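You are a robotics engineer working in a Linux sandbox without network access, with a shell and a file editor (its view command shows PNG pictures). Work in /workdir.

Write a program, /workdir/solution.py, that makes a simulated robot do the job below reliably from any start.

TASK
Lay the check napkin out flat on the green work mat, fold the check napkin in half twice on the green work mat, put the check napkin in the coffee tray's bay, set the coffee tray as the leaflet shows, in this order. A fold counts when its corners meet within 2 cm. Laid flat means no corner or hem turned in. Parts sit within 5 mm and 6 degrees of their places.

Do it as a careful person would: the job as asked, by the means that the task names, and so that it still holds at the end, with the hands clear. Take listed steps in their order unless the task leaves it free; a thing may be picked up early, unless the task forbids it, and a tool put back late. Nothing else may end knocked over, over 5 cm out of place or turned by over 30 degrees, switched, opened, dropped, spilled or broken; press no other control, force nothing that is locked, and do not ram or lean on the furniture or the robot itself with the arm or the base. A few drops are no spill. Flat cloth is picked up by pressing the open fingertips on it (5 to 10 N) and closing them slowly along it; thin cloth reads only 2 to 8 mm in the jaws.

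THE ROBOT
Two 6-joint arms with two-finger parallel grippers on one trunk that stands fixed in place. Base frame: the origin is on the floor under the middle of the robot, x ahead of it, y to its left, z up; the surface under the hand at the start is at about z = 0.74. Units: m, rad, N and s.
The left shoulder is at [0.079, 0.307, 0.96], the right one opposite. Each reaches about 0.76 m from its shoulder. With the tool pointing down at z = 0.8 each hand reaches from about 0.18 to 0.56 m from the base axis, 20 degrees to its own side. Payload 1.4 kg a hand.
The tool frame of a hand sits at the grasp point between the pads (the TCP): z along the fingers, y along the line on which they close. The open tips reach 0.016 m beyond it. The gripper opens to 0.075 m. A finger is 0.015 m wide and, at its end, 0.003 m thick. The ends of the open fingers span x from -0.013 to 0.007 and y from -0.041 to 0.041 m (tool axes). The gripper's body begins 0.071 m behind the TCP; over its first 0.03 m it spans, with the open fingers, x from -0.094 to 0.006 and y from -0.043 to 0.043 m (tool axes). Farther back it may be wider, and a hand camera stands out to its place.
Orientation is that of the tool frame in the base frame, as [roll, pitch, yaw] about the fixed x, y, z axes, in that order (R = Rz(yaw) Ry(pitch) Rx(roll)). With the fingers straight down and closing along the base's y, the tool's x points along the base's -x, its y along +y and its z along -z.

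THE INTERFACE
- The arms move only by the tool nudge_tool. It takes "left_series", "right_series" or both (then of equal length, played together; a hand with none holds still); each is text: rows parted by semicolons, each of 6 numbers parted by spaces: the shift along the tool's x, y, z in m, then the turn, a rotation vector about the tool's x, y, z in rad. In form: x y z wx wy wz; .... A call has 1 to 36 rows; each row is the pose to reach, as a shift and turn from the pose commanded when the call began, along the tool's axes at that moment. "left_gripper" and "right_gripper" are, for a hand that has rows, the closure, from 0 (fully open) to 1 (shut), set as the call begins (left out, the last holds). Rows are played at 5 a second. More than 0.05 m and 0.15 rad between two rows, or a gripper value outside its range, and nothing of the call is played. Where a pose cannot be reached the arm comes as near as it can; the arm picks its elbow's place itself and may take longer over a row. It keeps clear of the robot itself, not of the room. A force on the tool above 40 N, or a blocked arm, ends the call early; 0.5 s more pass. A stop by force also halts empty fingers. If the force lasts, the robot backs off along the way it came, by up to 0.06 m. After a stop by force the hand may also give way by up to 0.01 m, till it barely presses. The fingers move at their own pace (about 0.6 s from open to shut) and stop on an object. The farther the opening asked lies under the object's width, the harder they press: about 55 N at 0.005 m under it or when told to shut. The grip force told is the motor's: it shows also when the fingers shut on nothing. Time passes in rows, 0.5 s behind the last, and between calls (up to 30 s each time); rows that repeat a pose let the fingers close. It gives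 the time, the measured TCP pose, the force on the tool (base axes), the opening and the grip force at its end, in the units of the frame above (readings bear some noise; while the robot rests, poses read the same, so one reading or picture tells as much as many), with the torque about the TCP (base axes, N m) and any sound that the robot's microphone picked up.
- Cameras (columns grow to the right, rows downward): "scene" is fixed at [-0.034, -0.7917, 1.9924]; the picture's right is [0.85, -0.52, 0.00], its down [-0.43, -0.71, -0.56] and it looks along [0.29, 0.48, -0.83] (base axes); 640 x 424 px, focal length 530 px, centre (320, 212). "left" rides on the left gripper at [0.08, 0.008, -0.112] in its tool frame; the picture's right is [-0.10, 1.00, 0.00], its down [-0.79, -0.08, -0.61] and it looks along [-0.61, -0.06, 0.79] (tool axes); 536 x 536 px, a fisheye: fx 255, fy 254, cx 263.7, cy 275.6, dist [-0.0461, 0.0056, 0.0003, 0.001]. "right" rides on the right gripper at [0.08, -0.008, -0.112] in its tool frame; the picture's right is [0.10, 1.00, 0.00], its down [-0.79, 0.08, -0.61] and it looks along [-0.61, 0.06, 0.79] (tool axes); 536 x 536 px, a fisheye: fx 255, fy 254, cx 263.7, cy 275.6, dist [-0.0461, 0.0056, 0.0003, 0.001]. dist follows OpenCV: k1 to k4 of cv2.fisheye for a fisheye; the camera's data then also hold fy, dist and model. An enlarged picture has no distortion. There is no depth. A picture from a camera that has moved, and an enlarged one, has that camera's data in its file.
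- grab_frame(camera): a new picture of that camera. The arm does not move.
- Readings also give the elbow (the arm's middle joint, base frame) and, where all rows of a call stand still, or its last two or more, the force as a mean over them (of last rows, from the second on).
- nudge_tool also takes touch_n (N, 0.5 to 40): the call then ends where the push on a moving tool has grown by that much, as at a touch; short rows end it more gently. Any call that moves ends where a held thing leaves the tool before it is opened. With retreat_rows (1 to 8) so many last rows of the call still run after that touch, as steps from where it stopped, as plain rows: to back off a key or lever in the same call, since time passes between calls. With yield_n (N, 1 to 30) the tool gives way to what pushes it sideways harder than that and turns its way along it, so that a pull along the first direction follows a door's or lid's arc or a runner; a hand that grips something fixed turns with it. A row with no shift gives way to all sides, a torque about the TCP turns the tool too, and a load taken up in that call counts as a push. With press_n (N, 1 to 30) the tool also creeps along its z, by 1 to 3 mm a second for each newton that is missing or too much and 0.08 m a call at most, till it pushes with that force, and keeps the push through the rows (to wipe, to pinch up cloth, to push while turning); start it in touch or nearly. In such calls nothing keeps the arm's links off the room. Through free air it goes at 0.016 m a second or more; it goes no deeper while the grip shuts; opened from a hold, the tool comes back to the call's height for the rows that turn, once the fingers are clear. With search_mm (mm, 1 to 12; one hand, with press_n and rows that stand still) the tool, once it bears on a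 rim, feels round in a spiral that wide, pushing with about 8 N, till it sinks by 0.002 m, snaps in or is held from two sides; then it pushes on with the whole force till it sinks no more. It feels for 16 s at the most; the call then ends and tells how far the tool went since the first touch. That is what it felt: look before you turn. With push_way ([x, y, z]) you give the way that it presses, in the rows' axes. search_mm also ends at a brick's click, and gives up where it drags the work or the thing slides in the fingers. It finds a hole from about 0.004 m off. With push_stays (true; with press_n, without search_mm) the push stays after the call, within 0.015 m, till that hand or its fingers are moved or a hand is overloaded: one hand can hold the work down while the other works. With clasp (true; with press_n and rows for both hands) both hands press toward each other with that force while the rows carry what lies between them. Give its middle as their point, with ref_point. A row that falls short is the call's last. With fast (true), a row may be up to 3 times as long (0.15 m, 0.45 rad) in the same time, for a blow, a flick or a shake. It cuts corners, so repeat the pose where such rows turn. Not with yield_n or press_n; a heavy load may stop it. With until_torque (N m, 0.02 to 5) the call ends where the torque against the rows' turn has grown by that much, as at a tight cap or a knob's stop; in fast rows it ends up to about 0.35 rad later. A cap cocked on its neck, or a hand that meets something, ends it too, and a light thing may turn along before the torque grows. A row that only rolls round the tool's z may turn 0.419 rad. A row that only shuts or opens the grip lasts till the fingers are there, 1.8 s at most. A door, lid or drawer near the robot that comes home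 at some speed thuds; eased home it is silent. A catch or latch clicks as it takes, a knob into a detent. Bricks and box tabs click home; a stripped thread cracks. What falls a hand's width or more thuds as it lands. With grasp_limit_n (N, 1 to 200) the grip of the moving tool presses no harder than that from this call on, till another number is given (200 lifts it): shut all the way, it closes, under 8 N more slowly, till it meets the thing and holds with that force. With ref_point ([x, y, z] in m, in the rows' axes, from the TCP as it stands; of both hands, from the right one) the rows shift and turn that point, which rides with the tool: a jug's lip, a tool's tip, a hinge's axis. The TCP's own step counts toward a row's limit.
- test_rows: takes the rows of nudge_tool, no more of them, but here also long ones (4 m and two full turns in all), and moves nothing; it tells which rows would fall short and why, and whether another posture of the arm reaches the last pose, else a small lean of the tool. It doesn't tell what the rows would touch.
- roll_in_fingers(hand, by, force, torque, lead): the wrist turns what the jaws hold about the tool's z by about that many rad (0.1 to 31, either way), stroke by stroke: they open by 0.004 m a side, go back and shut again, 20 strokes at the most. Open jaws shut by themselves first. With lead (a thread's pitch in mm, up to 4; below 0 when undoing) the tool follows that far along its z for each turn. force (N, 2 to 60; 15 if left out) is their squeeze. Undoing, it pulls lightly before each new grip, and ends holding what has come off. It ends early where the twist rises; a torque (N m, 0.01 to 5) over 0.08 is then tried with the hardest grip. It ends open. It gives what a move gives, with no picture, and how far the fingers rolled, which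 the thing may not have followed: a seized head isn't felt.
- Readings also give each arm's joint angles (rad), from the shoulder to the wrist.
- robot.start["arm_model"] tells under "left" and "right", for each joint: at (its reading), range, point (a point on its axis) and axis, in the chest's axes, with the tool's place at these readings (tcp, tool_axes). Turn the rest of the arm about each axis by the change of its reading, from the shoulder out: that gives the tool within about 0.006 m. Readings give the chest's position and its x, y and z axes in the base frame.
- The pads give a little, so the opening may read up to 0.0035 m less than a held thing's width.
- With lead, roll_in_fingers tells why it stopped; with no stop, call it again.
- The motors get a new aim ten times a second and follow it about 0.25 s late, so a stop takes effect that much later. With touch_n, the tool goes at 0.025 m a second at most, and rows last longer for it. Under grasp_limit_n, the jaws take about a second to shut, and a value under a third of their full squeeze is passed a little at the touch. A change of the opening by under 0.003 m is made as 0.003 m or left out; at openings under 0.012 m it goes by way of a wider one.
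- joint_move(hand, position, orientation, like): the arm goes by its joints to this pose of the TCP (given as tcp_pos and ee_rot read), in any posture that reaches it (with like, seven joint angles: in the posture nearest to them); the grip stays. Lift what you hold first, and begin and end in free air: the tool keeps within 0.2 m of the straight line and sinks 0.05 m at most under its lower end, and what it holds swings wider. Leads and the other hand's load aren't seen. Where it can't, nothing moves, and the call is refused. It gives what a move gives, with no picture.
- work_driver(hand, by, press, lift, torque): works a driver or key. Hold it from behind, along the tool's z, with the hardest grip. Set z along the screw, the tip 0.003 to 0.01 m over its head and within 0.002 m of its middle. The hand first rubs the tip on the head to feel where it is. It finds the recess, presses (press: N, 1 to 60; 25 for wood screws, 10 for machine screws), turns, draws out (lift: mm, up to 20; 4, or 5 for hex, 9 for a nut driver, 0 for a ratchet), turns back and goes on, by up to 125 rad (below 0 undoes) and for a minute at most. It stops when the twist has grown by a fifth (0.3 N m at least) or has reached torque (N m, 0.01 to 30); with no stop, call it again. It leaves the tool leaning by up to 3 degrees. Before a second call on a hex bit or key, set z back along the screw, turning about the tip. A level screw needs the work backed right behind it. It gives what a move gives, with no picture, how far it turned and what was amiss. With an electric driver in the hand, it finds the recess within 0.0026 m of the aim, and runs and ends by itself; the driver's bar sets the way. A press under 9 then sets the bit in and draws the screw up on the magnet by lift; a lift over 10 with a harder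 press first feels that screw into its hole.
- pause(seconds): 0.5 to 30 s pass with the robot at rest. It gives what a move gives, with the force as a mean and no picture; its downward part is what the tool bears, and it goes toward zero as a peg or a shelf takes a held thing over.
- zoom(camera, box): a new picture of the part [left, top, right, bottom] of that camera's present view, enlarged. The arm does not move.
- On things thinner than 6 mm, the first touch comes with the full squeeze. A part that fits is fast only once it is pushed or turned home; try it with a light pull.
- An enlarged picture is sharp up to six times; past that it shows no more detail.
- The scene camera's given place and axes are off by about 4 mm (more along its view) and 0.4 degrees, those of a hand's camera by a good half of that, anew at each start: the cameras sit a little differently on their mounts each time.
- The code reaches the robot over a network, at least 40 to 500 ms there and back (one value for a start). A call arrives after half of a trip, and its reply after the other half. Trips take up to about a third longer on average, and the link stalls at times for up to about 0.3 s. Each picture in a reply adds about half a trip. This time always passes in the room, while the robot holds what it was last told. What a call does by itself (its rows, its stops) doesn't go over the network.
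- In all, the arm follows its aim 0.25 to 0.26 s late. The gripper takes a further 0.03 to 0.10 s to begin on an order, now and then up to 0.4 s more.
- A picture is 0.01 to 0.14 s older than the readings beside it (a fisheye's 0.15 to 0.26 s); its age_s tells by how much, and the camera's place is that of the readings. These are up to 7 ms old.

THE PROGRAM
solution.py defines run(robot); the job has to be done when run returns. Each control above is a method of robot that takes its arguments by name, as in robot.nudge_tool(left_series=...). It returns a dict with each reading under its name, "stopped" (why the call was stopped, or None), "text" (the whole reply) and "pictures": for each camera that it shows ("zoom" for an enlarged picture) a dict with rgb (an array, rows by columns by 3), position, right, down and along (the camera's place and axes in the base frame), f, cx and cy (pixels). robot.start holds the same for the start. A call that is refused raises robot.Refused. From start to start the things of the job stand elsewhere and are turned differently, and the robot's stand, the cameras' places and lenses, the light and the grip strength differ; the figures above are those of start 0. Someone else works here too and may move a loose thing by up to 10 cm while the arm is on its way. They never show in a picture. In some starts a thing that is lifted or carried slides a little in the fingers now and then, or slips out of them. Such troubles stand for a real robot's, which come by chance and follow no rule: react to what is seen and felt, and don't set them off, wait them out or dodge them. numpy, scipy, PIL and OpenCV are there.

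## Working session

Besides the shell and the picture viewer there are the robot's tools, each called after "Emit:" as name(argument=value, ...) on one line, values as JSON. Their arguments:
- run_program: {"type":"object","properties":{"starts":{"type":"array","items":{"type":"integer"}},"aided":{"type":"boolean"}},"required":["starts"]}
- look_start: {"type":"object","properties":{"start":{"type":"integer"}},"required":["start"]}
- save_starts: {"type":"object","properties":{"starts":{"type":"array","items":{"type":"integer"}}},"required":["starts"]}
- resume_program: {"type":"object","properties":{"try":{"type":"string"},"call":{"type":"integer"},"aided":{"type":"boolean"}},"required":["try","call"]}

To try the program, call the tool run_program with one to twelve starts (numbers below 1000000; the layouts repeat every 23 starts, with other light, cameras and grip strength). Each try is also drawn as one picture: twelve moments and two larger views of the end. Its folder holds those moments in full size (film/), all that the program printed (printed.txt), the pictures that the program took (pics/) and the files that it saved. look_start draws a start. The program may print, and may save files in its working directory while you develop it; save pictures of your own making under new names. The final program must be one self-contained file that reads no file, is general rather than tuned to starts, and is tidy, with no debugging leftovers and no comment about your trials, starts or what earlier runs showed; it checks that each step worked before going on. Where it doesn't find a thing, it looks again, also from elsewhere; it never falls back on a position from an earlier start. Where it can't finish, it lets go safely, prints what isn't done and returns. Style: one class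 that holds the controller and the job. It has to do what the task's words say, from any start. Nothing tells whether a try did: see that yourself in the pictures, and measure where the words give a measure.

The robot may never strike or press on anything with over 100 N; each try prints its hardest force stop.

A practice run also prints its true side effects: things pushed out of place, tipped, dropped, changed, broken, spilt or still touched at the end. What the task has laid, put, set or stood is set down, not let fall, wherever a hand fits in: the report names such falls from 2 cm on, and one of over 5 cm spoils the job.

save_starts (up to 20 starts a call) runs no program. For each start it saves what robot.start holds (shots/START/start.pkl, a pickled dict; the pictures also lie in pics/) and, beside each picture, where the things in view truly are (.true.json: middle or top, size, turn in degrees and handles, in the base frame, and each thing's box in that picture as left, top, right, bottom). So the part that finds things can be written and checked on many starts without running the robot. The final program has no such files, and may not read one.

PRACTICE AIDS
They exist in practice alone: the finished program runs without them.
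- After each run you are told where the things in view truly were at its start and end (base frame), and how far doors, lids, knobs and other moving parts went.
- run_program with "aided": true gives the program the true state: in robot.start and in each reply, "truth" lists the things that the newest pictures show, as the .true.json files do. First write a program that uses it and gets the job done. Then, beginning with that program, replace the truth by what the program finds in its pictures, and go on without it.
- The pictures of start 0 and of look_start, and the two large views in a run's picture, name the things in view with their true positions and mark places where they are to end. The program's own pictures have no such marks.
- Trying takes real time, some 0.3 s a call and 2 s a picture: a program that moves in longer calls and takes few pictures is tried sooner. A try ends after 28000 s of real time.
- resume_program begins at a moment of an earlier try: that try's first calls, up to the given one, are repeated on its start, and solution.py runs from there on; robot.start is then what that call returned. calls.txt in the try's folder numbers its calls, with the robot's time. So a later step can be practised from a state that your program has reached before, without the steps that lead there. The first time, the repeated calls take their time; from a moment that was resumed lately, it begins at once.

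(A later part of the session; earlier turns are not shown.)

```bash
cd /workdir && cat src/k_motion.py src/dev.py ex.py e.py mk.sh
```

```text
class Trouble(Exception):
    """A step did not work."""


class CoffeeJob:
    """Controls the two arms and does the job."""

    def __init__(self, robot):
        self.robot = robot
        self.reply = robot.start
        self.arms = {hand: self.make_arm(hand) for hand in HANDS}
        self.mounts = {hand: self.mount(hand, robot.start["pictures"][hand]) for hand in HANDS}
        self.goal = {}
        self.sightings = []     # of the cork insert; the calibration rests on them
        self.trays = []         # each pose in which the coffee tray was seen, the present one last
        self.tray_moved = True
        self.mat_edge = None
        self.crockery = None
        for hand in HANDS:
            self.take_reading_as_goal(hand)

    # ------------------------------------------------------------ moving

    def make_arm(self, hand):
        model, chest = self.reply["arm_model"][hand], np.array(self.reply["chest position"])
        limits = np.array(model["range"])[JOINTS]
        arm = {"at": np.array(model["at"])[JOINTS], "axis": unit(np.array(model["axis"])[JOINTS]),
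               "point": np.array(model["point"])[JOINTS] + chest, "tcp": model["tcp"] + chest,
               "axes": Rotation.from_matrix(np.transpose(model["tool_axes"])).as_matrix(),
               "low": limits[:, 0] + [0.1, 0.1, 0.45, 0.1, 0.1, 0.06],
               "high": limits[:, 1] - [0.1, 0.1, 0.1, 0.07, 0.1, 0.06], "error": np.zeros(12)}
        return {**arm, "home": inverse(arm, [0.35, 0.3 * SIDE[hand], 0.9], pointing(0))[0]}

    def shoulder(self, hand):
        return self.arms[hand]["point"][0, :2]

    def reading(self, hand):
        """Joint angles, TCP and tool axes as the motors tell them."""
        return (np.array(self.reply[f"{hand}_joint angles"])[JOINTS],
                np.array(self.reply[f"{hand}_tcp_pos"]),
                Rotation.from_euler("xyz", self.reply[f"{hand}_ee_rot"]).as_matrix())

    def corrected(self, hand, reading, error):
        joints, tcp, axes = reading
        model_tcp, model_axes = forward(self.arms[hand], joints[None])[:2]
        tip, true_axes, _ = true_pose(self.arms[hand], joints[None], error)
        return tip[0] + tcp - model_tcp[0], true_axes[0] @ model_axes[0].T @ axes

    def pose(self, hand):
        return self.corrected(hand, self.reading(hand), self.arms[hand]["error"])

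    def width(self, hand):
        return self.reply[f"{hand}_grip_width"]

    def take_reading_as_goal(self, hand):
        joints, tcp, axes = self.reading(hand)
        self.arms[hand].update(joints=joints, sent=joints, aim=(tcp, axes), lag=np.zeros(6))
        self.goal[hand] = self.pose(hand)

    def move(self, paths, pace=0.045, hold=0, opening=None, push=None, **options):
        """Lead hands through poses, in step with each other. Paths maps a hand to one pose or to
        a list; opening maps a hand to its jaws' width; push to a force that it ends with."""
        paths = {h: path if isinstance(path, list) else [path] for h, path in paths.items()}
        rows = {hand: [self.goal[hand]] for hand in paths}
        for targets in zip(*paths.values()):
            legs = [(rows[hand][-1], target) for hand, target in zip(paths, targets)]
            turns = [rotation_vector(start[1].T @ end[1]) for start, end in legs]
            count = int(np.ceil(max(1, *(length(end[0] - start[0]) / pace for start, end in legs),
                                    *(length(turn) / 0.13 for turn in turns))))
            for hand, (start, end), turn in zip(paths, legs, turns):
                rows[hand] += [(start[0] + share * (end[0] - start[0]), start[1] @ rotation(share * turn))
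                               for share in np.arange(1, count + 1) / count]
        plans = {hand: leaning_inverse(self.arms[hand], *map(np.array, zip(*rows[hand][1:])))
                 for hand in paths}
        if not all(reached.all() for _, reached in plans.values()):
            raise Trouble("a pose is out of reach")
        series = {}
        for hand, (joints, _) in plans.items():
            arm, series[hand] = self.arms[hand], []
            for row in joints:
                arm["lag"] = np.clip(arm["lag"] + row - arm["joints"], -FRICTION_LAG, FRICTION_LAG)
                arm["joints"] = row
                series[hand].append(row + arm["lag"])
            if push and hand in push:
                jacobian = true_pose(arm, joints[-1:], arm["error"])[2][0]
                bend = jacobian[:, :3] @ push[hand] / STIFFNESS
                series[hand][-1] = series[hand][-1] + (len(joints) == 1) * bend
                series[hand] += [series[hand][-1] + share * bend for share in (0.5, 1.0) if len(joints) > 1]
            self.goal[hand] = rows[hand][-1]
        count = max(map(len, series.values())) + hold
        self.play({hand: joints + joints[-1:] * (count - len(joints))
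                   for hand, joints in series.items()}, opening, **options)

    def play(self, series, opening=None, slips=False, **options):
        """Send rows of joint angles as tool poses, within the limits of a row and of a call."""
        knots = {h: np.array([self.arms[h]["sent"], *rows]) for h, rows in series.items()}
        needs = []
        for hand, joints in knots.items():
            tcp, axes = forward(self.arms[hand], joints)[:2]
            needs += [length(np.diff(tcp, axis=0)) / 0.047,
                      length(rotation_vector(axes[:-1].transpose(0, 2, 1) @ axes[1:])) / 0.142]
        counts = np.maximum(np.ceil(np.max(needs, 0)), 1).astype(int)
        fine = {hand: np.vstack([np.linspace(a, b, n + 1)[1:] for a, b, n in zip(q, q[1:], counts)])
                for hand, q in knots.items()}
        for hand, width in (opening or {}).items():
            options[f"{hand}_gripper"] = float(np.clip(1 - width / JAW, 0, 1))
        for first in range(0, counts.sum(), 36):
            for hand, joints in fine.items():
                arm, joints = self.arms[hand], joints[first:first + 36]
                tcp, axes = forward(arm, joints)[:2]
                start, frame = arm["aim"]
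                rows = np.c_[(tcp - start) @ frame, rotation_vector(frame.T @ axes)]
                options[f"{hand}_series"] = ";".join(" ".join(f"{v:.6f}" for v in row) for row in rows)
                arm.update(sent=joints[-1], aim=(tcp[-1], axes[-1]))
            self.reply = self.robot.nudge_tool(**options)
            if self.reply["stopped"] or any("out of reach" in key for key in self.reply):
                for hand in series:
                    self.take_reading_as_goal(hand)
                if slips and "left the tool" in (self.reply["stopped"] or ""):
                    self.pr("SLIP")
                    return self.play({hand: [joints[-1]] for hand, joints in fine.items()})
                raise Trouble(self.reply["stopped"] or "an arm fell short")

    def jaws(self, opening, rows=1, **options):
        self.play({hand: [self.arms[hand]["sent"]] * rows for hand in opening}, opening, **options)

    def settle(self, hands, within=0.002, tries=3):
        """Work against the joints' friction till the fingertips stand over their goals."""
        for _ in range(tries):
            series = {}
            for hand in hands:
                arm, (tip, axes) = self.arms[hand], self.pose(hand)
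                want, want_axes, jacobian = (x[0] for x in true_pose(arm, arm["joints"][None], arm["error"]))
                if length((want - tip) * [1, 1, 0.4]) > within:
                    miss = np.linalg.solve(jacobian.T, np.r_[want - tip, rotation_vector(want_axes @ axes.T)])
                    trail = (arm["sent"] - arm["joints"] + miss) * np.sign(miss)
                    lag = np.sign(miss) * np.clip(trail, 0.7 * FRICTION_LAG, 3 * FRICTION_LAG)
                    arm["lag"] = np.where(np.abs(miss) > 0.002, lag, arm["sent"] - arm["joints"])
                    series[hand] = [arm["joints"] + arm["lag"]]
            if not series:
                return
            self.play(series)

    def raised(self, hand, z=CLEAR):
        tip, axes = self.goal[hand]
        return at_height(tip, max(tip[2], z)), axes

    def travel(self, targets, height=CLEAR, **options):
        """Go up, across and down to poses."""
        self.move({hand: [self.raised(hand, height), (at_height(tip, max(tip[2], height)), axes), (tip, axes)]
                   for hand, (tip, axes) in targets.items()}, **options)

    def parked(self, hand):
        return at_height(self.shoulder(hand) + 0.24 * way(35 * SIDE[hand]), 0.97), pointing(20 * SIDE[hand], 10)

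    def stance(self, hand, place, headings, heights=(TABLE, CLEAR), lean_cost=0.7, most_lean=45):
        """The cheapest (heading, lean) in which the hand reaches a place at these heights, or None.
        Headings holds (heading, cost) pairs."""
        bearing = heading_of(place[:2] - self.shoulder(hand))
        options = sorted((cost + lean_cost * lean + 0.1 * abs(wrap(heading - bearing)), wrap(heading), lean)
                         for heading, cost in headings if abs(wrap(heading - bearing)) < 108
                         for lean in range(0, most_lean + 1, 5))
        if not options:
            return None
        axes = np.array([pointing(heading, lean) for _, heading, lean in options])
        good = np.all([inverse(self.arms[hand], np.tile(at_height(place, z), (len(axes), 1)), axes)[1]
                       for z in heights], 0)
        return options[good.argmax()][1:] if good.any() else None

    def room(self, poses):
        """How far the arms in these poses stay from each other and from the crockery."""
        balls = []
        for hand, (tip, axes) in poses.items():
            joints = leaning_inverse(self.arms[hand], tip[None], axes[None])[0]
            tip, axes, _ = true_pose(self.arms[hand], joints, self.arms[hand]["error"])
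            elbow, wrist = forward(self.arms[hand], joints)[2][0, 2:4]
            balls.append(np.r_[np.c_[tip + BULK[:, :3] @ axes[0].T, BULK[:, 3]],
                               np.c_[np.linspace(elbow, wrist, 6), np.full(6, 0.045)]])
        every = np.vstack(balls)
        beyond = np.c_[np.abs(unplaced(self.crockery, every)) - CROCKERY_HALF + 0.02, every[:, 2] - TABLE - 0.082]
        gaps = [length(np.maximum(beyond, 0)) - every[:, 3]]
        gaps += [length(a[:, None, :3] - b[:, :3]) - a[:, None, 3] - b[:, 3] for a, b in permutations(balls, 2)]
        return min(gap.min() for gap in gaps)

    # ------------------------------------------------------------ looking

    def look(self, camera):
        """A new view, taken at rest; a hand camera's place is corrected by the calibration."""
        for _ in range(4):
            picture = self.robot.grab_frame(camera=camera)["pictures"][camera]
            view = {**picture, "camera": camera,
                    "axes": np.array([picture[axis] for axis in ("right", "down", "along")])}
            if camera == "scene":
                return view
            view.update(reading=self.reading(camera), opening=self.width(camera), mount=self.mount(camera, picture))
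            if length(view["mount"][0] - self.mounts[camera][0]) < 0.001:
                break
            self.reply = self.robot.pause(seconds=0.5)
        return self.calibrated(view)

    def mount(self, hand, picture):
        """Where a hand's camera sits, from the fingertips and in the tool's axes."""
        _, tcp, axes = self.reading(hand)
        return ((picture["position"] - tcp) @ axes - [0, 0, TIP],
                np.array([picture[axis] for axis in ("right", "down", "along")]) @ axes)

    def calibrated(self, view):
        hand = view["camera"]
        if hand == "scene":
            return view
        error = self.arms[hand]["error"]
        tip, axes = self.corrected(hand, view["reading"], error)
        return {**view, "hand": (tip, axes), "position": tip + axes @ (view["mount"][0] + error[9:]),
                "axes": view["mount"][1] @ axes.T}

    def viewpoint(self, hand, place, z=1.03, back=0.10, turn=0.0):
        """A pose from which the hand's camera sees a place clear of the fingers."""
        offset = place[:2] - self.shoulder(hand)
        reach = np.clip(length(offset) - back, 0.2, 0.42)
        lean = 20 + 60 * max(0, length(offset) - back - reach)
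        return (at_height(self.shoulder(hand) + reach * unit(offset), z),
                pointing(heading_of(offset) + turn, min(lean, 45)))

    @property
    def tray(self):
        return self.trays[-1]

    def cork_middle(self):
        return placed(self.tray, [np.mean(CORK_SPAN[:2]), 0])

    def sight_tray(self, view, guess=None):
        """Find the cork insert in a view and add that to the calibration. Gives the coffee tray's
        pose as found and the view with its camera fitted to that pose, or None."""
        camera = view["camera"]
        if guess is None and self.trays:
            guess = self.tray
        if guess is None:
            area = (0.65, -0.2), (0.2, 0.35), np.arange(-48, 49, 4)
        else:
            area = placed(guess, [np.mean(CORK_SPAN[:2]), 0]), (0.13, 0.13), guess[2] + np.arange(-32, 33, 4)
        known = camera == "scene" or any(s["camera"] == camera for s in self.sightings)
        trials = [view] if known else [shifted(view, np.r_[np.radians(tilt) * view["axes"][0], 0, 0, 0],
                                               view["hand"][0]) for tilt in (-8, -4, 0, 4, 8)]
        (score, tray), trial = max(((search_cork(t, *area), t) for t in trials), key=lambda r: r[0][0])
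        if score < 0.33:
            return None
        if camera == "scene":
            pivot, frame = at_height(tray, CORK_TOP), np.eye(3)
            leeway, noise = [0.002, 0.002, 0.1, 0.03, 0.03, 0.001], [1, 1, 0.008, 0.01, 0.01, 1]
        else:
            frame = trial["axes"].T @ view["mount"][1]
            pivot = trial["position"] - frame @ view["mount"][0]
            leeway, noise = [0.03 if known else 0.1] * 2 + [0.1, 0.03, 0.03, 0.015], [0.006] * 3 + [0.0012] * 3
        change, covariance, share, miss = fit_cork(trial, tray, pivot, np.array(leeway))
        if share < 0.9 - score or share < 0.35 or miss > 0.42:
            return None
        if not self.trays or (known and (length(tray[:2] - self.tray[:2]) > 0.035
                                         or abs(tray[2] - self.tray[2]) > 8)):
            self.tray_moved = True
        if self.tray_moved:
            self.trays.append(tray)
            self.tray_moved = False
        back = about_z(tray[2]).T
        self.sightings.append({
            "camera": camera, "reading": view.get("reading", (pivot, frame)), "tray": len(self.trays) - 1,
            "place": back @ (pivot + change[3:] - at_height(tray, 0.0)),
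            "axes": back @ rotation(change[:3]) @ frame,
            "weight": np.linalg.cholesky(np.linalg.inv(4 * covariance + np.diag(np.square(noise)))).T})
        self.calibrate()
        return tray, shifted(trial, change, pivot)

    def calibrate(self):
        """Fit both arms' errors and the coffee tray's poses to the sightings."""
        def misses(state):
            errors, out = dict(zip(HANDS, state[:24].reshape(2, 12))), []
            for arm, error in zip(self.arms.values(), errors.values()):
                at_home = np.diff(forward(arm, arm["home"] + [0 * error[:6], error[:6]])[0], axis=0)[0]
                out.append((error + np.r_[np.zeros(6), at_home, 0, 0, 0]) / ARM_SPREAD)
            for seen in self.sightings:
                tray, camera = state[24:].reshape(-1, 3)[seen["tray"]], seen["camera"]
                place, axes = seen["reading"][-2:]
                if camera != "scene":
                    place, axes = self.corrected(camera, seen["reading"], errors[camera])
                    place = place + axes @ errors[camera][9:]
                turn = about_z(tray[2])
                out.append(seen["weight"] @ np.r_[rotation_vector(turn @ seen["axes"] @ axes.T),
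                                                  turn @ seen["place"] + at_height(tray, 0.0) - place])
            return np.concatenate(out)

        start = np.concatenate([self.arms[hand]["error"] for hand in HANDS] + self.trays)
        scale = np.r_[ARM_SPREAD, ARM_SPREAD, [0.01, 0.01, 2] * len(self.trays)]
        state = least_squares(misses, start, loss="soft_l1", f_scale=2, x_scale=scale, max_nfev=6).x
        self.trays = list(state[24:].reshape(-1, 3))
        for hand, error in zip(HANDS, state[:24].reshape(2, 12)):
            self.arms[hand]["error"] = error

    def survey(self):
        """Find the coffee tray, the mat and the crockery tray, and calibrate both hands."""
        self.travel({hand: self.parked(hand) for hand in HANDS}, opening=dict.fromkeys(HANDS, JAW))
        views = [self.look("scene")]
        self.sight_tray(views[0])
        for hand, other in (("right", "left"), ("left", "right")):
            for attempt, (z, back, turn) in enumerate(((1.03, 0.14, 15), (0.98, 0.06, -15), (1.06, 0.18, 0),
                                                       (0.98, 0.02, 0), (1.06, 0.24, -25))):
                place = self.cork_middle() if self.trays else np.array([0.65, -0.4 + 0.1 * attempt])
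                self.travel({hand: self.viewpoint(hand, place, z, back, turn), other: self.parked(other)}, hold=1)
                views.append(self.look(hand))
                self.sight_tray(views[-1])
                if sum(seen["camera"] == hand for seen in self.sightings) == 2:
                    break
            else:
                raise Trouble(f"the {hand} hand's camera doesn't find the coffee tray")
        for place in ((0.42, 0.25), (0.42, 0.45), (0.5, 0.1)):
            self.travel({"left": self.viewpoint("left", np.array(place))}, hold=1)
            views.append(self.look("left"))
            self.mat_edge, self.crockery, score = survey_mat([self.calibrated(view) for view in views], self.tray)
            self.pr('MAT',self.mat_edge,self.crockery,score)
            if score > 0.5:
                return
        raise Trouble("the crockery tray isn't found")

    # ------------------------------------------------------------ sliding the coffee tray

    def find_tray(self, hand, guess=None):
        for z, back, turn in ((0.96, 0.12, 0), (1.04, 0.16, 20), (1.04, 0.08, -20)):
            cork = placed(self.tray if guess is None else guess, [np.mean(CORK_SPAN[:2]), 0])
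            self.travel({hand: self.viewpoint(hand, cork, z, back, turn)}, hold=1)
            if self.sight_tray(self.look(hand), guess) or self.sight_tray(self.look("scene"), guess):
                return
        raise Trouble("the coffee tray isn't found")

    def rim_grip(self, poses):
        """A place on the bay's rim and the tool's axes, both in the tray's frame, by which the
        right hand can lead the tray through these poses."""
        grips = [((x, side * 0.1215), 0) for x in (-0.06, -0.11, -0.16) for side in (-1, 1)]
        grips += [((-0.2115, 0.0), turn) for turn in (90, -90)]
        for lean in (0, 10, 20, 30):
            for place, turn in grips:
                tips = [at_height(placed(pose, place), z) for pose in poses for z in (TABLE + 0.008, CLEAR)]
                axes = [pointing(pose[2] + turn, lean) for pose in poses for _ in range(2)]
                if min(tip[0] for tip in tips) > 0.2 and inverse(self.arms["right"], tips, axes)[1].all():
                    return np.array(place), pointing(turn, lean)
        raise Trouble("the coffee tray's rim is out of reach")

    def slide_tray(self, target, within=0.02):
        """Slide the coffee tray over the table by its rim to a pose."""
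        hand = "right"
        for _ in range(4):
            if length(self.tray[:2] - target[:2]) < within and abs(self.tray[2] - target[2]) < 8:
                return
            nearer = min(self.tray[0], target[0])
            route = [np.r_[nearer, self.tray[1:]], np.r_[nearer, target[1:]], target]
            place, axes = self.rim_grip([self.tray] + route)

            def on_rim(pose, z=TABLE + 0.0095):
                return at_height(placed(pose, place), z), about_z(pose[2]) @ axes

            self.travel({hand: on_rim(self.tray, TABLE + 0.07), "left": self.parked("left")},
                        opening={hand: 0.036}, hold=1)
            planned = self.tray
            self.sight_tray(self.look(hand))
            if length(self.tray[:2] - planned[:2]) > 0.02:
                continue
            self.move({hand: [on_rim(self.tray, TABLE + 0.04), on_rim(self.tray)]}, pace=0.02)
            self.settle([hand], within=0.003, tries=2)
            self.jaws({hand: 0}, grasp_limit_n=200)
            if 0.003 < self.width(hand) < 0.012:
                start = self.tray
                steps = np.vstack([np.linspace(a, b, 6)[1:] for a, b in zip([start] + route, route)
                                   if length((b - a) * [1, 1, 0.002]) > 0.005])
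                self.move({hand: [on_rim(pose) for pose in steps]}, pace=0.025)
                guess = target
            else:
                guess = self.tray
            self.jaws({hand: 0.03})
            self.tray_moved = True
            self.find_tray(hand, guess)
        raise Trouble("the coffee tray doesn't go where it should")

import pickle, time
np.set_printoptions(precision=4,suppress=True,linewidth=170)
A=np.array
class Tap:
    def __init__(s,robot,job): s.r=robot; s.job=job; s.start=robot.start; s.Refused=getattr(robot,'Refused',Exception); s.n=0
    def __getattr__(s,name):
        def f(**k):
            r=getattr(s.r,name)(**k); s.n+=1
            if r.get('truth') is not None: s.job.truth=r['truth']
            return r
        return f
class Dev(CoffeeJob):
    def __init__(s,robot):
        s.logf=open('log.txt','w'); s.t0=time.time(); s.truth=robot.start.get('truth'); s.nv=0
        CoffeeJob.__init__(s,Tap(robot,s))
    def pr(s,*a): print(*a,file=s.logf,flush=True)
    def play(s,series,opening=None,**o):
        import sys
        f=sys._getframe(1); names=[]
        while f and len(names)<3:
            if f.f_code.co_name not in('move','travel','<lambda>'): names.append(f.f_code.co_name)
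            f=f.f_back
        try: CoffeeJob.play(s,series,opening,**o)
        except Trouble as e:
            s.pr('TROUBLE',e,[(k,v) for k,v in s.reply.items() if 'out of reach' in k]); raise
        finally:
            for h in series:
                p,R=s.pose(h)
                s.pr(' ','<'.join(names[:2]),'c%d'%s.robot.n,'t',s.reply['clock'],int(time.time()-s.t0),h[0],p.round(3),'err',((p-s.goal[h][0])*1000).round(0),'F',s.reply[h+'_contact_force'],'w',s.width(h),s.reply[h+'_grip_force'])
    def look(s,camera):
        v=CoffeeJob.look(s,camera); s.nv+=1
        import sys
        d={k:x for k,x in v.items() if k!='rgb'}; d['truth']=s.truth; d['by']=sys._getframe(1).f_code.co_name; d['png']=cv2.imencode('.png',v['rgb'])[1]; d['widths']={h:s.width(h) for h in HANDS}; d['poses']={h:s.pose(h) for h in HANDS}
        pickle.dump(d,open('view%03d.pkl'%s.nv,'wb')); s.pr('  view',s.nv,camera,d['by'])
        return v
    def sight_tray(s,view,guess=None):
        t=time.process_time(); r=CoffeeJob.sight_tray(s,view,guess)
        s.pr('SIGHT',view['camera'],None if r is None else s.tray.round(4),len(s.trays),[np.r_[np.degrees(s.arms[h]['error'][:6]),1000*s.arms[h]['error'][6:]].round(1).tolist() for h in HANDS],'cpu %.1f'%(time.process_time()-t)); return r
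    def thing(s,n):
        t=s.truth['things'] if isinstance(s.truth,dict) else s.truth
        return [x for x in t if x['name']==n][0]
    def nap(s,tag=''):
        n=[x for x in (s.truth['things'] if isinstance(s.truth,dict) else s.truth or []) if x['name']=='check napkin']
        if not n: return np.zeros((0,3))
        n=n[0]; s.pr('NAP',tag,n['own_corners'],n['lies_open'],n['top_z']); return np.array(n['own_corners'])

    def save(s,tag):
        d={k:v for k,v in s.__dict__.items() if k not in('robot','logf','reply','t0')}; d['calls']=s.robot.n
        pickle.dump(d,open('state_%s.pkl'%tag,'wb')); s.pr('SAVED',tag,'call',s.robot.n,'clock',s.reply['clock'])
    def top(s,hand,place,tag='',z=1.04,back=0.12,turn=0):
        s.travel({hand:s.viewpoint(hand,A(place),z,back,turn)},hold=1); v=s.look(hand)
        im=from_above(v,grid(place,0.27,0.001),TABLE+0.002)[::-1,::-1,::-1].astype(np.uint8).copy()
        C=s.nap(tag)
        for i,c in enumerate(C): cv2.putText(im,str(i),(int(270-(c[1]-place[1])*1000)-4,int(270-(c[0]-place[0])*1000)+4),0,0.45,(255,0,0),1)
        cv2.imwrite('top%03d_%s.png'%(s.nv,tag),im); return C
    P={}
    def snap(s,tag):
        for h in s.P.get('snap',()):
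            im=s.robot.grab_frame(camera=h)['pictures'][h]['rgb']; s.ns=getattr(s,'ns',0)+1
            cv2.imwrite('snap%03d_%s_%s.png'%(s.ns,h[0],tag),im[110:340,130:400,::-1])
    def find_napkin(s):
        n=CoffeeJob.find_napkin(s); C=s.nap('look')
        im=cv2.resize(np.ascontiguousarray(n['rgb'][::-1,::-1,::-1]).astype(np.uint8),None,fx=1.5,fy=1.5); top=n['places'][-1,-1]
        px=lambda p:tuple(int(x) for x in np.rint(((top-A(p)[:2])[::-1]/CELL+.5)*1.5-.5))
        for i,c in enumerate(C): cv2.putText(im,str(i),px(c+A([-.005,.005,0])),0,0.45,(255,0,0),1)
        s.im=im; s.top_=top; s.imname='top%03d.png'%s.nv; cv2.imwrite(s.imname,im); s.save('v%d'%s.nv); return n
    def pinch(s,napkin,grips,*a,**k):
        px=lambda p:tuple(int(x) for x in np.rint(((s.top_-A(p)[:2])[::-1]/CELL+.5)*1.5-.5))
        for p,h,*l in grips.values():
            for sg in(1,-1): cv2.line(s.im,px(p+sg*.02*way(h+90)-.006*way(h)),px(p+sg*.02*way(h+90)+.01*way(h)),(0,0,0),2)
        cv2.imwrite(s.imname,s.im); return CoffeeJob.pinch(s,napkin,grips,*a,**k)
def resumed(robot,path):
    s=Dev.__new__(Dev); s.__dict__.update(pickle.load(open(path,'rb'))); s.logf=open('log.txt','w'); s.t0=time.time()
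    s.robot=Tap(robot,s); s.robot.n=s.calls; s.reply=robot.start
    if 'home' not in s.arms['left']:
        for h,arm in s.arms.items(): arm['error']=np.zeros(12); arm['home']=inverse(arm,[0.35,0.3*SIDE[h],0.9],pointing(0))[0]
        s.calibrate(); s.calibrate(); s.mounts={h:(A([0.0804,0.0079*SIDE[h],-0.128]),None) for h in HANDS}
    return s
def variant():
    import glob
    return max(int(f.split('/')[-1][:3]) for f in glob.glob('/workdir/runs/*'))
def lay_out(j):
    low=placed(j.crockery,CROCKERY_HALF*A([[1,-1],[-1,-1]]))[:,1].min()
    j.work=A([max(j.mat_edge+0.035,0.28),min(0.0,low-0.25)]); j.napkin_at=j.work+[0.16,0]
    x=max(j.mat_edge+0.03,0.305); j.fold_at=A([x,min(j.work[1],np.sqrt(.512**2-(x+.066)**2)-.415)])
def begin(robot):
    j=Dev(robot); j.survey(); lay_out(j)
    j.slide_tray(A([j.work[0]+0.205,min(j.work[1]-0.42,j.fold_at[1]-.37),0.])); return j
def dist(j,tag):
    C=j.nap(); j.pr('DIST',tag,sorted(int(round(1000*length(C[a]-C[b]))) for a in range(4) for b in range(a)))
def rel(j,tag):
    C=j.nap(); j.pr('REL',tag,(1000*(C-C.mean(0))).round().astype(int).tolist()); dist(j,tag)
def run(robot):
    j=begin(robot); j.P={'passes':7}
    try:
        n=j.flatten(); j.fold_lengthwise(n); n=j.find_napkin(); rel(j,'fold1'); j.lies_flat(n); j.P={'snap':('right',)}
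        j.fold_over(n); n=j.find_napkin(); rel(j,'fold2'); j.lies_flat(n)
        j.put_in_bay(n); j.top('right',placed(j.tray,[BAY,0]),'bay'); rel(j,'bay'); j.save('bay')
    except Trouble as t: j.pr('END',t)
#!/bin/bash
# usage: mk.sh experiment.py
cat src/?_*.py | sed '/^def run(robot)/,$d' > solution.py; cat src/dev.py $1 >> solution.py; python3 -m py_compile solution.py
```

```bash
cd /workdir && cat src/l_cloth.py
```

```text
    # ------------------------------------------------------------ handling the napkin

    def read_napkin(self, view, middle, half=0.29):
        off_limits = [(self.tray, TRAY_HALF + 0.008), (self.crockery, CROCKERY_HALF + 0.008)]
        return read_napkin(view, middle, off_limits, half)

    def find_napkin(self):
        """Look at the napkin from above, and from elsewhere till a view shows all of it."""
        work = self.work + [NAPKIN / 2, 0]
        place, best = self.napkin_at, None
        for hand, z, back, aside in (("right", 1.04, 0.12, 0), ("right", 1.08, 0.12, -0.15), ("left", 1.06, 0.12, 0.1),
                                     ("left", 1.08, 0.18, 0.25), ("right", 1.08, 0.18, -0.3)):
            place = place if best or place is self.napkin_at and not aside else work + [0, aside]
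            self.travel({h: self.viewpoint(h, place, z, back) if h == hand else self.parked(h) for h in HANDS}, hold=1)
            napkin = self.read_napkin(self.look(hand), place)
            if napkin and (not best or napkin["area"] > best["area"] or napkin["cut"].sum() < 8):
                best, place = napkin, napkin["middle"]
                if napkin["cut"].sum() < 8:
                    break
        if not best:
            raise Trouble("the napkin isn't found")
        self.napkin_at = best["middle"]
        return best

    def refined(self, hand, napkin, place):
        """A place on the napkin, corrected by a close look from the hand that hovers over it."""
        closer = self.read_napkin(self.look(hand), place, 0.14)
        shift, fit = shift_between(napkin, closer, place + 0.012 * self.goal[hand][1][:2, 0] * -1) if closer else (np.zeros(2), 0)
        self.pr("SHIFT", hand, shift, fit)
        if fit < 0.7 or length(shift) > 0.03:
            raise Trouble("the napkin has moved")
        return place + shift

    def holds_cloth(self, hand):
        return 0.0007 < self.width(hand) < 0.02

    def pinch(self, napkin, grips, opening=0.04, slide=None):
        """Pinch up the napkin; grips maps a hand to (place, heading, lean[, tilt]). With a slide
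        the hand moves by that while it closes, so that one fingertip stays where it is.
        Gives the grips as corrected by a close look."""
        def at(z, share=0.0):
            return {hand: standing(place + (0 if slide is None else share * slide), z, *stance)
                    for hand, (place, *stance) in grips.items()}

        self.travel(at(0.085), opening=dict.fromkeys(grips, opening), hold=1)
        grips = {hand: (self.refined(hand, napkin, place), *stance) for hand, (place, *stance) in grips.items()}
        self.move(at(0.022), pace=0.03)
        self.settle(grips, within=0.002, tries=2)
        pressing = dict.fromkeys(grips, -self.P.get("press", 7) * UP)
        self.move(at(0.002), pace=0.015, push=pressing)
        self.snap("press")
        for share in () if slide is None else (0.25, 0.5, 0.75, 1):
            self.move(at(0.002, share), push=pressing, slips=True)
            self.jaws(dict.fromkeys(grips, (1 - share) * opening), grasp_limit_n=30, slips=True)
        for limit in (30, 200):
            self.jaws(dict.fromkeys(grips, 0), grasp_limit_n=limit, slips=True)
        self.snap("shut")
        self.move(at(0.012, 1), pace=0.01, slips=True)
        self.pr("W", [self.width(hand) for hand in grips])
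        if not all(map(self.holds_cloth, grips)):
            self.move(at(0.004, 1), pace=0.01)
            self.let_go()
            raise Trouble("a pinch came up empty")
        return grips

    def scoop(self, napkin, edge, inward, tilt):
        """Take all layers at an edge: one fingertip holds them down while the other, set on the
        mat beside them, pushes them up against it. Gives the place of the grip."""
        grip = (edge + (PLEAT - SCOOP / 2) * inward, heading_of(inward) - 90, 0, tilt)
        self.pinch(napkin, {"right": grip}, SCOOP, SCOOP / 2 * inward)
        return self.goal["right"][0][:2]

    def let_go(self, opening=0.04):
        self.jaws(dict.fromkeys(HANDS, opening))
        self.snap("open")
        self.move({hand: self.raised(hand) for hand in HANDS})

    def span(self):
        return length(self.pose("left")[0] - self.pose("right")[0])

    def held(self, grips, middle, z, span, along=90):
        """Both hands' poses, with the line from the right to the left one turned to a heading."""
        turn = wrap(along - heading_of(grips["left"][0] - grips["right"][0]))
        poses = {}
        for hand, (_, heading, _) in grips.items():
            place = middle + SIDE[hand] * span / 2 * way(along)
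            bearing = heading_of(place - self.shoulder(hand))
            heading = bearing + np.clip(wrap(heading - bearing) + turn, -103, 103)
            facing = -SIDE[hand] * way(along) @ way(heading)
            poses[hand] = at_height(place, TABLE + z), pointing(heading, 10 + facing * np.clip(250 * (0.24 - span), 0, 25))
        return poses

    def lay(self, grips, start, end, drop, span, tilt, opening):
        """Lay what hangs by its drop from both hands, drawing it from one place to another. The
        fingertips tilt ahead, so that a hem can't roll under, or back, so that a fold lies even."""
        run, back = length(end - start), unit(start - end)
        low = max(run - drop - 0.05, 0)
        steps = [(run, drop + 0.015, 0), (run - 0.03, drop - 0.015, 0), (low + 0.058, 0.055, 1),
                 (low + 0.008, 0.02, 1), (0.004, 0.012, 1), (0, 0.006, 1)]
        poses = [{hand: (tip, rotation(share * np.radians(tilt) * np.cross(UP, np.r_[back, 0])) @ axes)
                  for hand, (tip, axes) in self.held(grips, end + s * back, z, span).items()}
                 for s, z, share in steps]
        self.move(poses[0], pace=0.035, hold=3)
        self.move({hand: [pose[hand] for pose in poses[1:]] for hand in HANDS}, pace=0.028)
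        self.snap("down")
        self.let_go(opening)

    def grips_near(self, hand, napkin, tip, line):
        """Grips on a tip of the outline, as (cost, (place, heading, lean)). A pinch takes best
        where it closes along the weave with both fingertips on the cloth."""
        places = napkin["places"][napkin["mask"] & (length(napkin["places"] - tip) < 0.06)]
        places = places[np.argsort(length(places - tip))]
        weave = looked_up(napkin, "weave", places).mean()
        inward = unit(places.mean(0) - tip)
        options = [(tip + 0.02 * inward, heading_of(inward) + turn, cost)
                   for turn, cost in ((0, 50), (180, 55), (45, 75), (-45, 75), (90, 90), (-90, 90))]
        for heading in np.degrees(np.angle(weave)) / 4 + np.arange(0, 360, 90) if abs(weave) > 0.4 else ():
            feet = placed(np.r_[0, 0, heading], [[-0.006, 0.02], [0.01, 0.02], [-0.006, -0.02], [0.01, -0.02]])
            fits = looked_up(napkin, "depth", places[:, None] + feet).min(1) > 0.005
            if fits.any() and length(places[fits.argmax()] - tip) < 0.048:
                options.append((places[fits.argmax()], heading, 12 * abs(np.sin(np.radians(heading - line)))))
        grips = []
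        for place, heading, cost in sorted(options, key=lambda option: option[2]):
            stance = len(grips) < 3 and self.stance(
                hand, place, [(heading + turn, abs(turn)) for turn in (0, 10, -10)], most_lean=40)
            for lean in (stance[1], stance[1] + 20) if stance else ():
                if lean <= 40:
                    grips.append((cost + 0.7 * lean, (place, stance[0], lean)))
        return grips

    def plan_spreading(self, napkin, tried):
        """Grips on both ends of a hem or, if none shows, of the napkin's longest reach, and
        whether most of the cloth then hangs on the robot's side of them. Stretches near the
        places in tried come last."""
        pairs = []
        for worth, start, end in hems_of(napkin) if napkin["area"] > 0.37 else ():
            if all(abs(wrap(heading_of(end - start) - heading_of(b - a))) > 25 for _, a, b in pairs):
                lack = max(0.2 - length(end - start), 0) * unit(end - start)
                room = looked_up(napkin, "depth", np.array([start - lack, end + lack]) + 0.02 * about_z(90)[:2, :2] @ unit(end - start))
                pairs.append((worth, start - lack, end) if room[0] > room[1] else (worth, start, end + lack))
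        pairs += sorted(((0.3 * length(end - start) - 0.2, start, end) for start, end in permutations(tips_of(napkin), 2)
                         if end[1] < start[1]), key=lambda pair: -pair[0])[:6]
        plans = []
        for (worth, start, end), swap in product(pairs, (False, True)):
            tips = dict(zip(HANDS, (end, start) if swap else (start, end)))
            line = heading_of(tips["left"] - tips["right"])
            merit = 500 * worth - 0.2 * abs(line - 90) - sum(
                70 * (length((start + end) / 2 - place) < 0.07) for place in tried)
            if abs(wrap(line - 90)) > 105 or plans and merit < max(plans)[0]:
                continue
            choices = product(*(self.grips_near(hand, napkin, tips[hand], line) for hand in HANDS))
            for cost, _, grips in sorted((a + b, i, {"left": left, "right": right})
                                         for i, ((a, left), (b, right)) in enumerate(choices)):
                span = length(grips["left"][0] - grips["right"][0])
                if span > 0.12 and min(self.room({hand: standing(place, 0.0, *stance) for hand, (place, *stance) in grips.items()}),
                       self.room(self.held(grips, self.work + [0.15, 0], 0.33, span - 0.02))) > 0.01:
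                    plans.append((merit - 0.3 * cost, len(plans), grips, swap and worth > 0))
                    self.pr("  plan", round(merit - 0.3 * cost), round(worth, 3), swap, round(cost), [(g[0].round(3), round(g[1]), g[2]) for g in grips.values()])
                    break
        if not plans:
            raise Trouble("the napkin is out of reach")
        return max(plans)[2:]

    def spread(self, napkin, grips, away):
        """Lift the napkin by two grips, draw it taut between them and lay it down again.
        Gives the middle of the edge that was held."""
        left, right = (grips[hand][0] for hand in HANDS)
        extent = (napkin["outline"] - (left + right) / 2) @ unit(left - right)
        lack = max(0.29 - length(left - right), 0) / 2
        near, middle = self.work - [0, np.clip((extent.min() + extent.max()) / 2, -lack, lack)]
        grips = self.pinch(napkin, grips)
        ends = (max(near - 0.035, 0.22), max(near + 0.295, 0.55)) if away else (near + 0.36, near + 0.026)
        start, end = np.array([[x, middle] for x in ends])
        over = np.array([near + 0.15, middle])
        span = min(length(left - right) - 0.02, 0.27)
        self.travel(self.held(grips, over, 0.335, span), height=TABLE + 0.15, pace=0.035)
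        while span < 0.34 and span - self.span() < 0.007:
            span += 0.015
            self.move(self.held(grips, over, 0.335, span))
        self.pr("SPAN", span, self.span())
        self.nap("hang")
        self.lay(grips, start, end, 0.30, self.span() - self.P.get("slack", 0.004), self.P.get("tilt", 30), 0.04)
        self.napkin_at = self.work + [NAPKIN / 2, 0]
        return end

    def lies_flat(self, napkin):
        corners, short, stray = quadrangle(napkin)
        sides = length(corners - np.roll(corners, 1, 0))
        skew = length(corners[0] - corners[2]) - length(corners[1] - corners[3])
        self.pr("QUAD area %.2f" % napkin["area"], corners.round(3).tolist(), "short", short.round(3), "stray %.3f" % stray, "sides", sides.round(3), "skew %.3f" % skew)
        return short.max() < 0.009 and stray < 0.009 and np.abs(sides - NAPKIN).max() < 0.016

    def flatten(self):
        tried = []
        for _ in range(self.P.get("passes", 12)):
            napkin = self.find_napkin()
            if self.lies_flat(napkin):
                return napkin
            grips, away = self.plan_spreading(napkin, tried)
            try:
                tried = [self.spread(napkin, grips, away)]
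            except Trouble as trouble:
                self.pr("FAILED", trouble)
                tried.append((grips["left"][0] + grips["right"][0]) / 2)
                self.let_go()
        raise Trouble("the napkin doesn't lie flat")

    def fold_lengthwise(self, napkin):
        """Pinch up both ends of the middle line, lift the napkin by them and lay it down double."""
        middles = side_middles(napkin)
        first = (middles @ way(90)).argmax()
        line = heading_of(middles[first] - middles[first - 2])
        grips = self.pinch(napkin, {hand: (middles[first - 1 + SIDE[hand]] - SIDE[hand] * 0.012 * way(line),
                                           line + 90 + 90 * SIDE[hand], 10) for hand in HANDS})
        left, right = (self.goal[hand][0][:2] for hand in HANDS)
        span = length(left - right)
        self.move(self.held(grips, (left + right) / 2, 0.205, span, line), pace=0.025)
        self.pr("SPAN", span, self.span())
        self.nap("hang")
        self.lay(grips, self.fold_at + [0.255, 0], self.fold_at, 0.175, span, -25, 0.02)
        self.napkin_at = self.fold_at + [NAPKIN / 4, 0]

    def fold_over(self, napkin):
        """Carry the right end of the doubled napkin over onto its left end and stroke it out."""
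        hand = "right"
        start, end = sorted(side_middles(napkin), key=lambda middle: middle[1])[::3]
        across = unit(end - start)
        heading = heading_of(across) - 90
        landing = end - PLEAT * across
        self.travel({hand: standing(landing, 0.085, heading), "left": self.parked("left")}, opening={hand: SCOOP}, hold=1)
        landing = self.refined(hand, napkin, landing) + self.P.get("over", 0.002) * across
        grip = self.scoop(napkin, start, across, 2)
        radius = length(landing - grip) / 2
        self.move({hand: [standing(grip + (1 - np.cos(angle)) / 2 * (landing - grip),
                                   0.012 + 0.85 * radius * np.sin(angle) ** 1.3, heading)
                          for angle in np.radians([15, 35, 60, 90, 120, 145, 165, 180])]}, pace=0.02)
        self.snap("down")
        self.nap("down")
        self.jaws({hand: 0.05})
        lean = self.stance(hand, landing + 0.07 * across, [(heading, 0)], (TABLE + 0.02,))[1]
        self.move({hand: [standing(landing + (0.025 + ahead) * across, z, heading, lean * min(1, (ahead + 0.025) / 0.05))
                          for ahead, z in ((-0.01, 0.014), (0.005, 0.022), (0.025, 0.024), (0.04, 0.016), (0.042, 0.005))]},
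                  pace=0.015)
        self.snap("swept")
        self.move({hand: self.raised(hand)})
        self.napkin_at = end - NAPKIN / 4 * across

    def put_in_bay(self, napkin):
        """Take the folded napkin by its last fold and draw it over the rim into the bay."""
        hand = "right"
        fold, hems = sorted(side_middles(napkin), key=lambda middle: middle[1])[::3]
        grip = self.scoop(napkin, fold, unit(hems - fold), 4)
        bay, heading = placed(self.tray, [BAY, 0]), self.tray[2]
        end = bay - (NAPKIN / 4 - PLEAT) * way(heading + 90)
        self.move({hand: [(at_height(grip, TABLE + 0.06), self.goal[hand][1])] + [
            standing(end + back * way(heading + 90), z, heading) for back, z in ((0.19, 0.06), (0.04, 0.06), (0, 0.026))]},
            pace=0.022)
        self.jaws({hand: 0.06})
        self.move({hand: self.raised(hand)})
```

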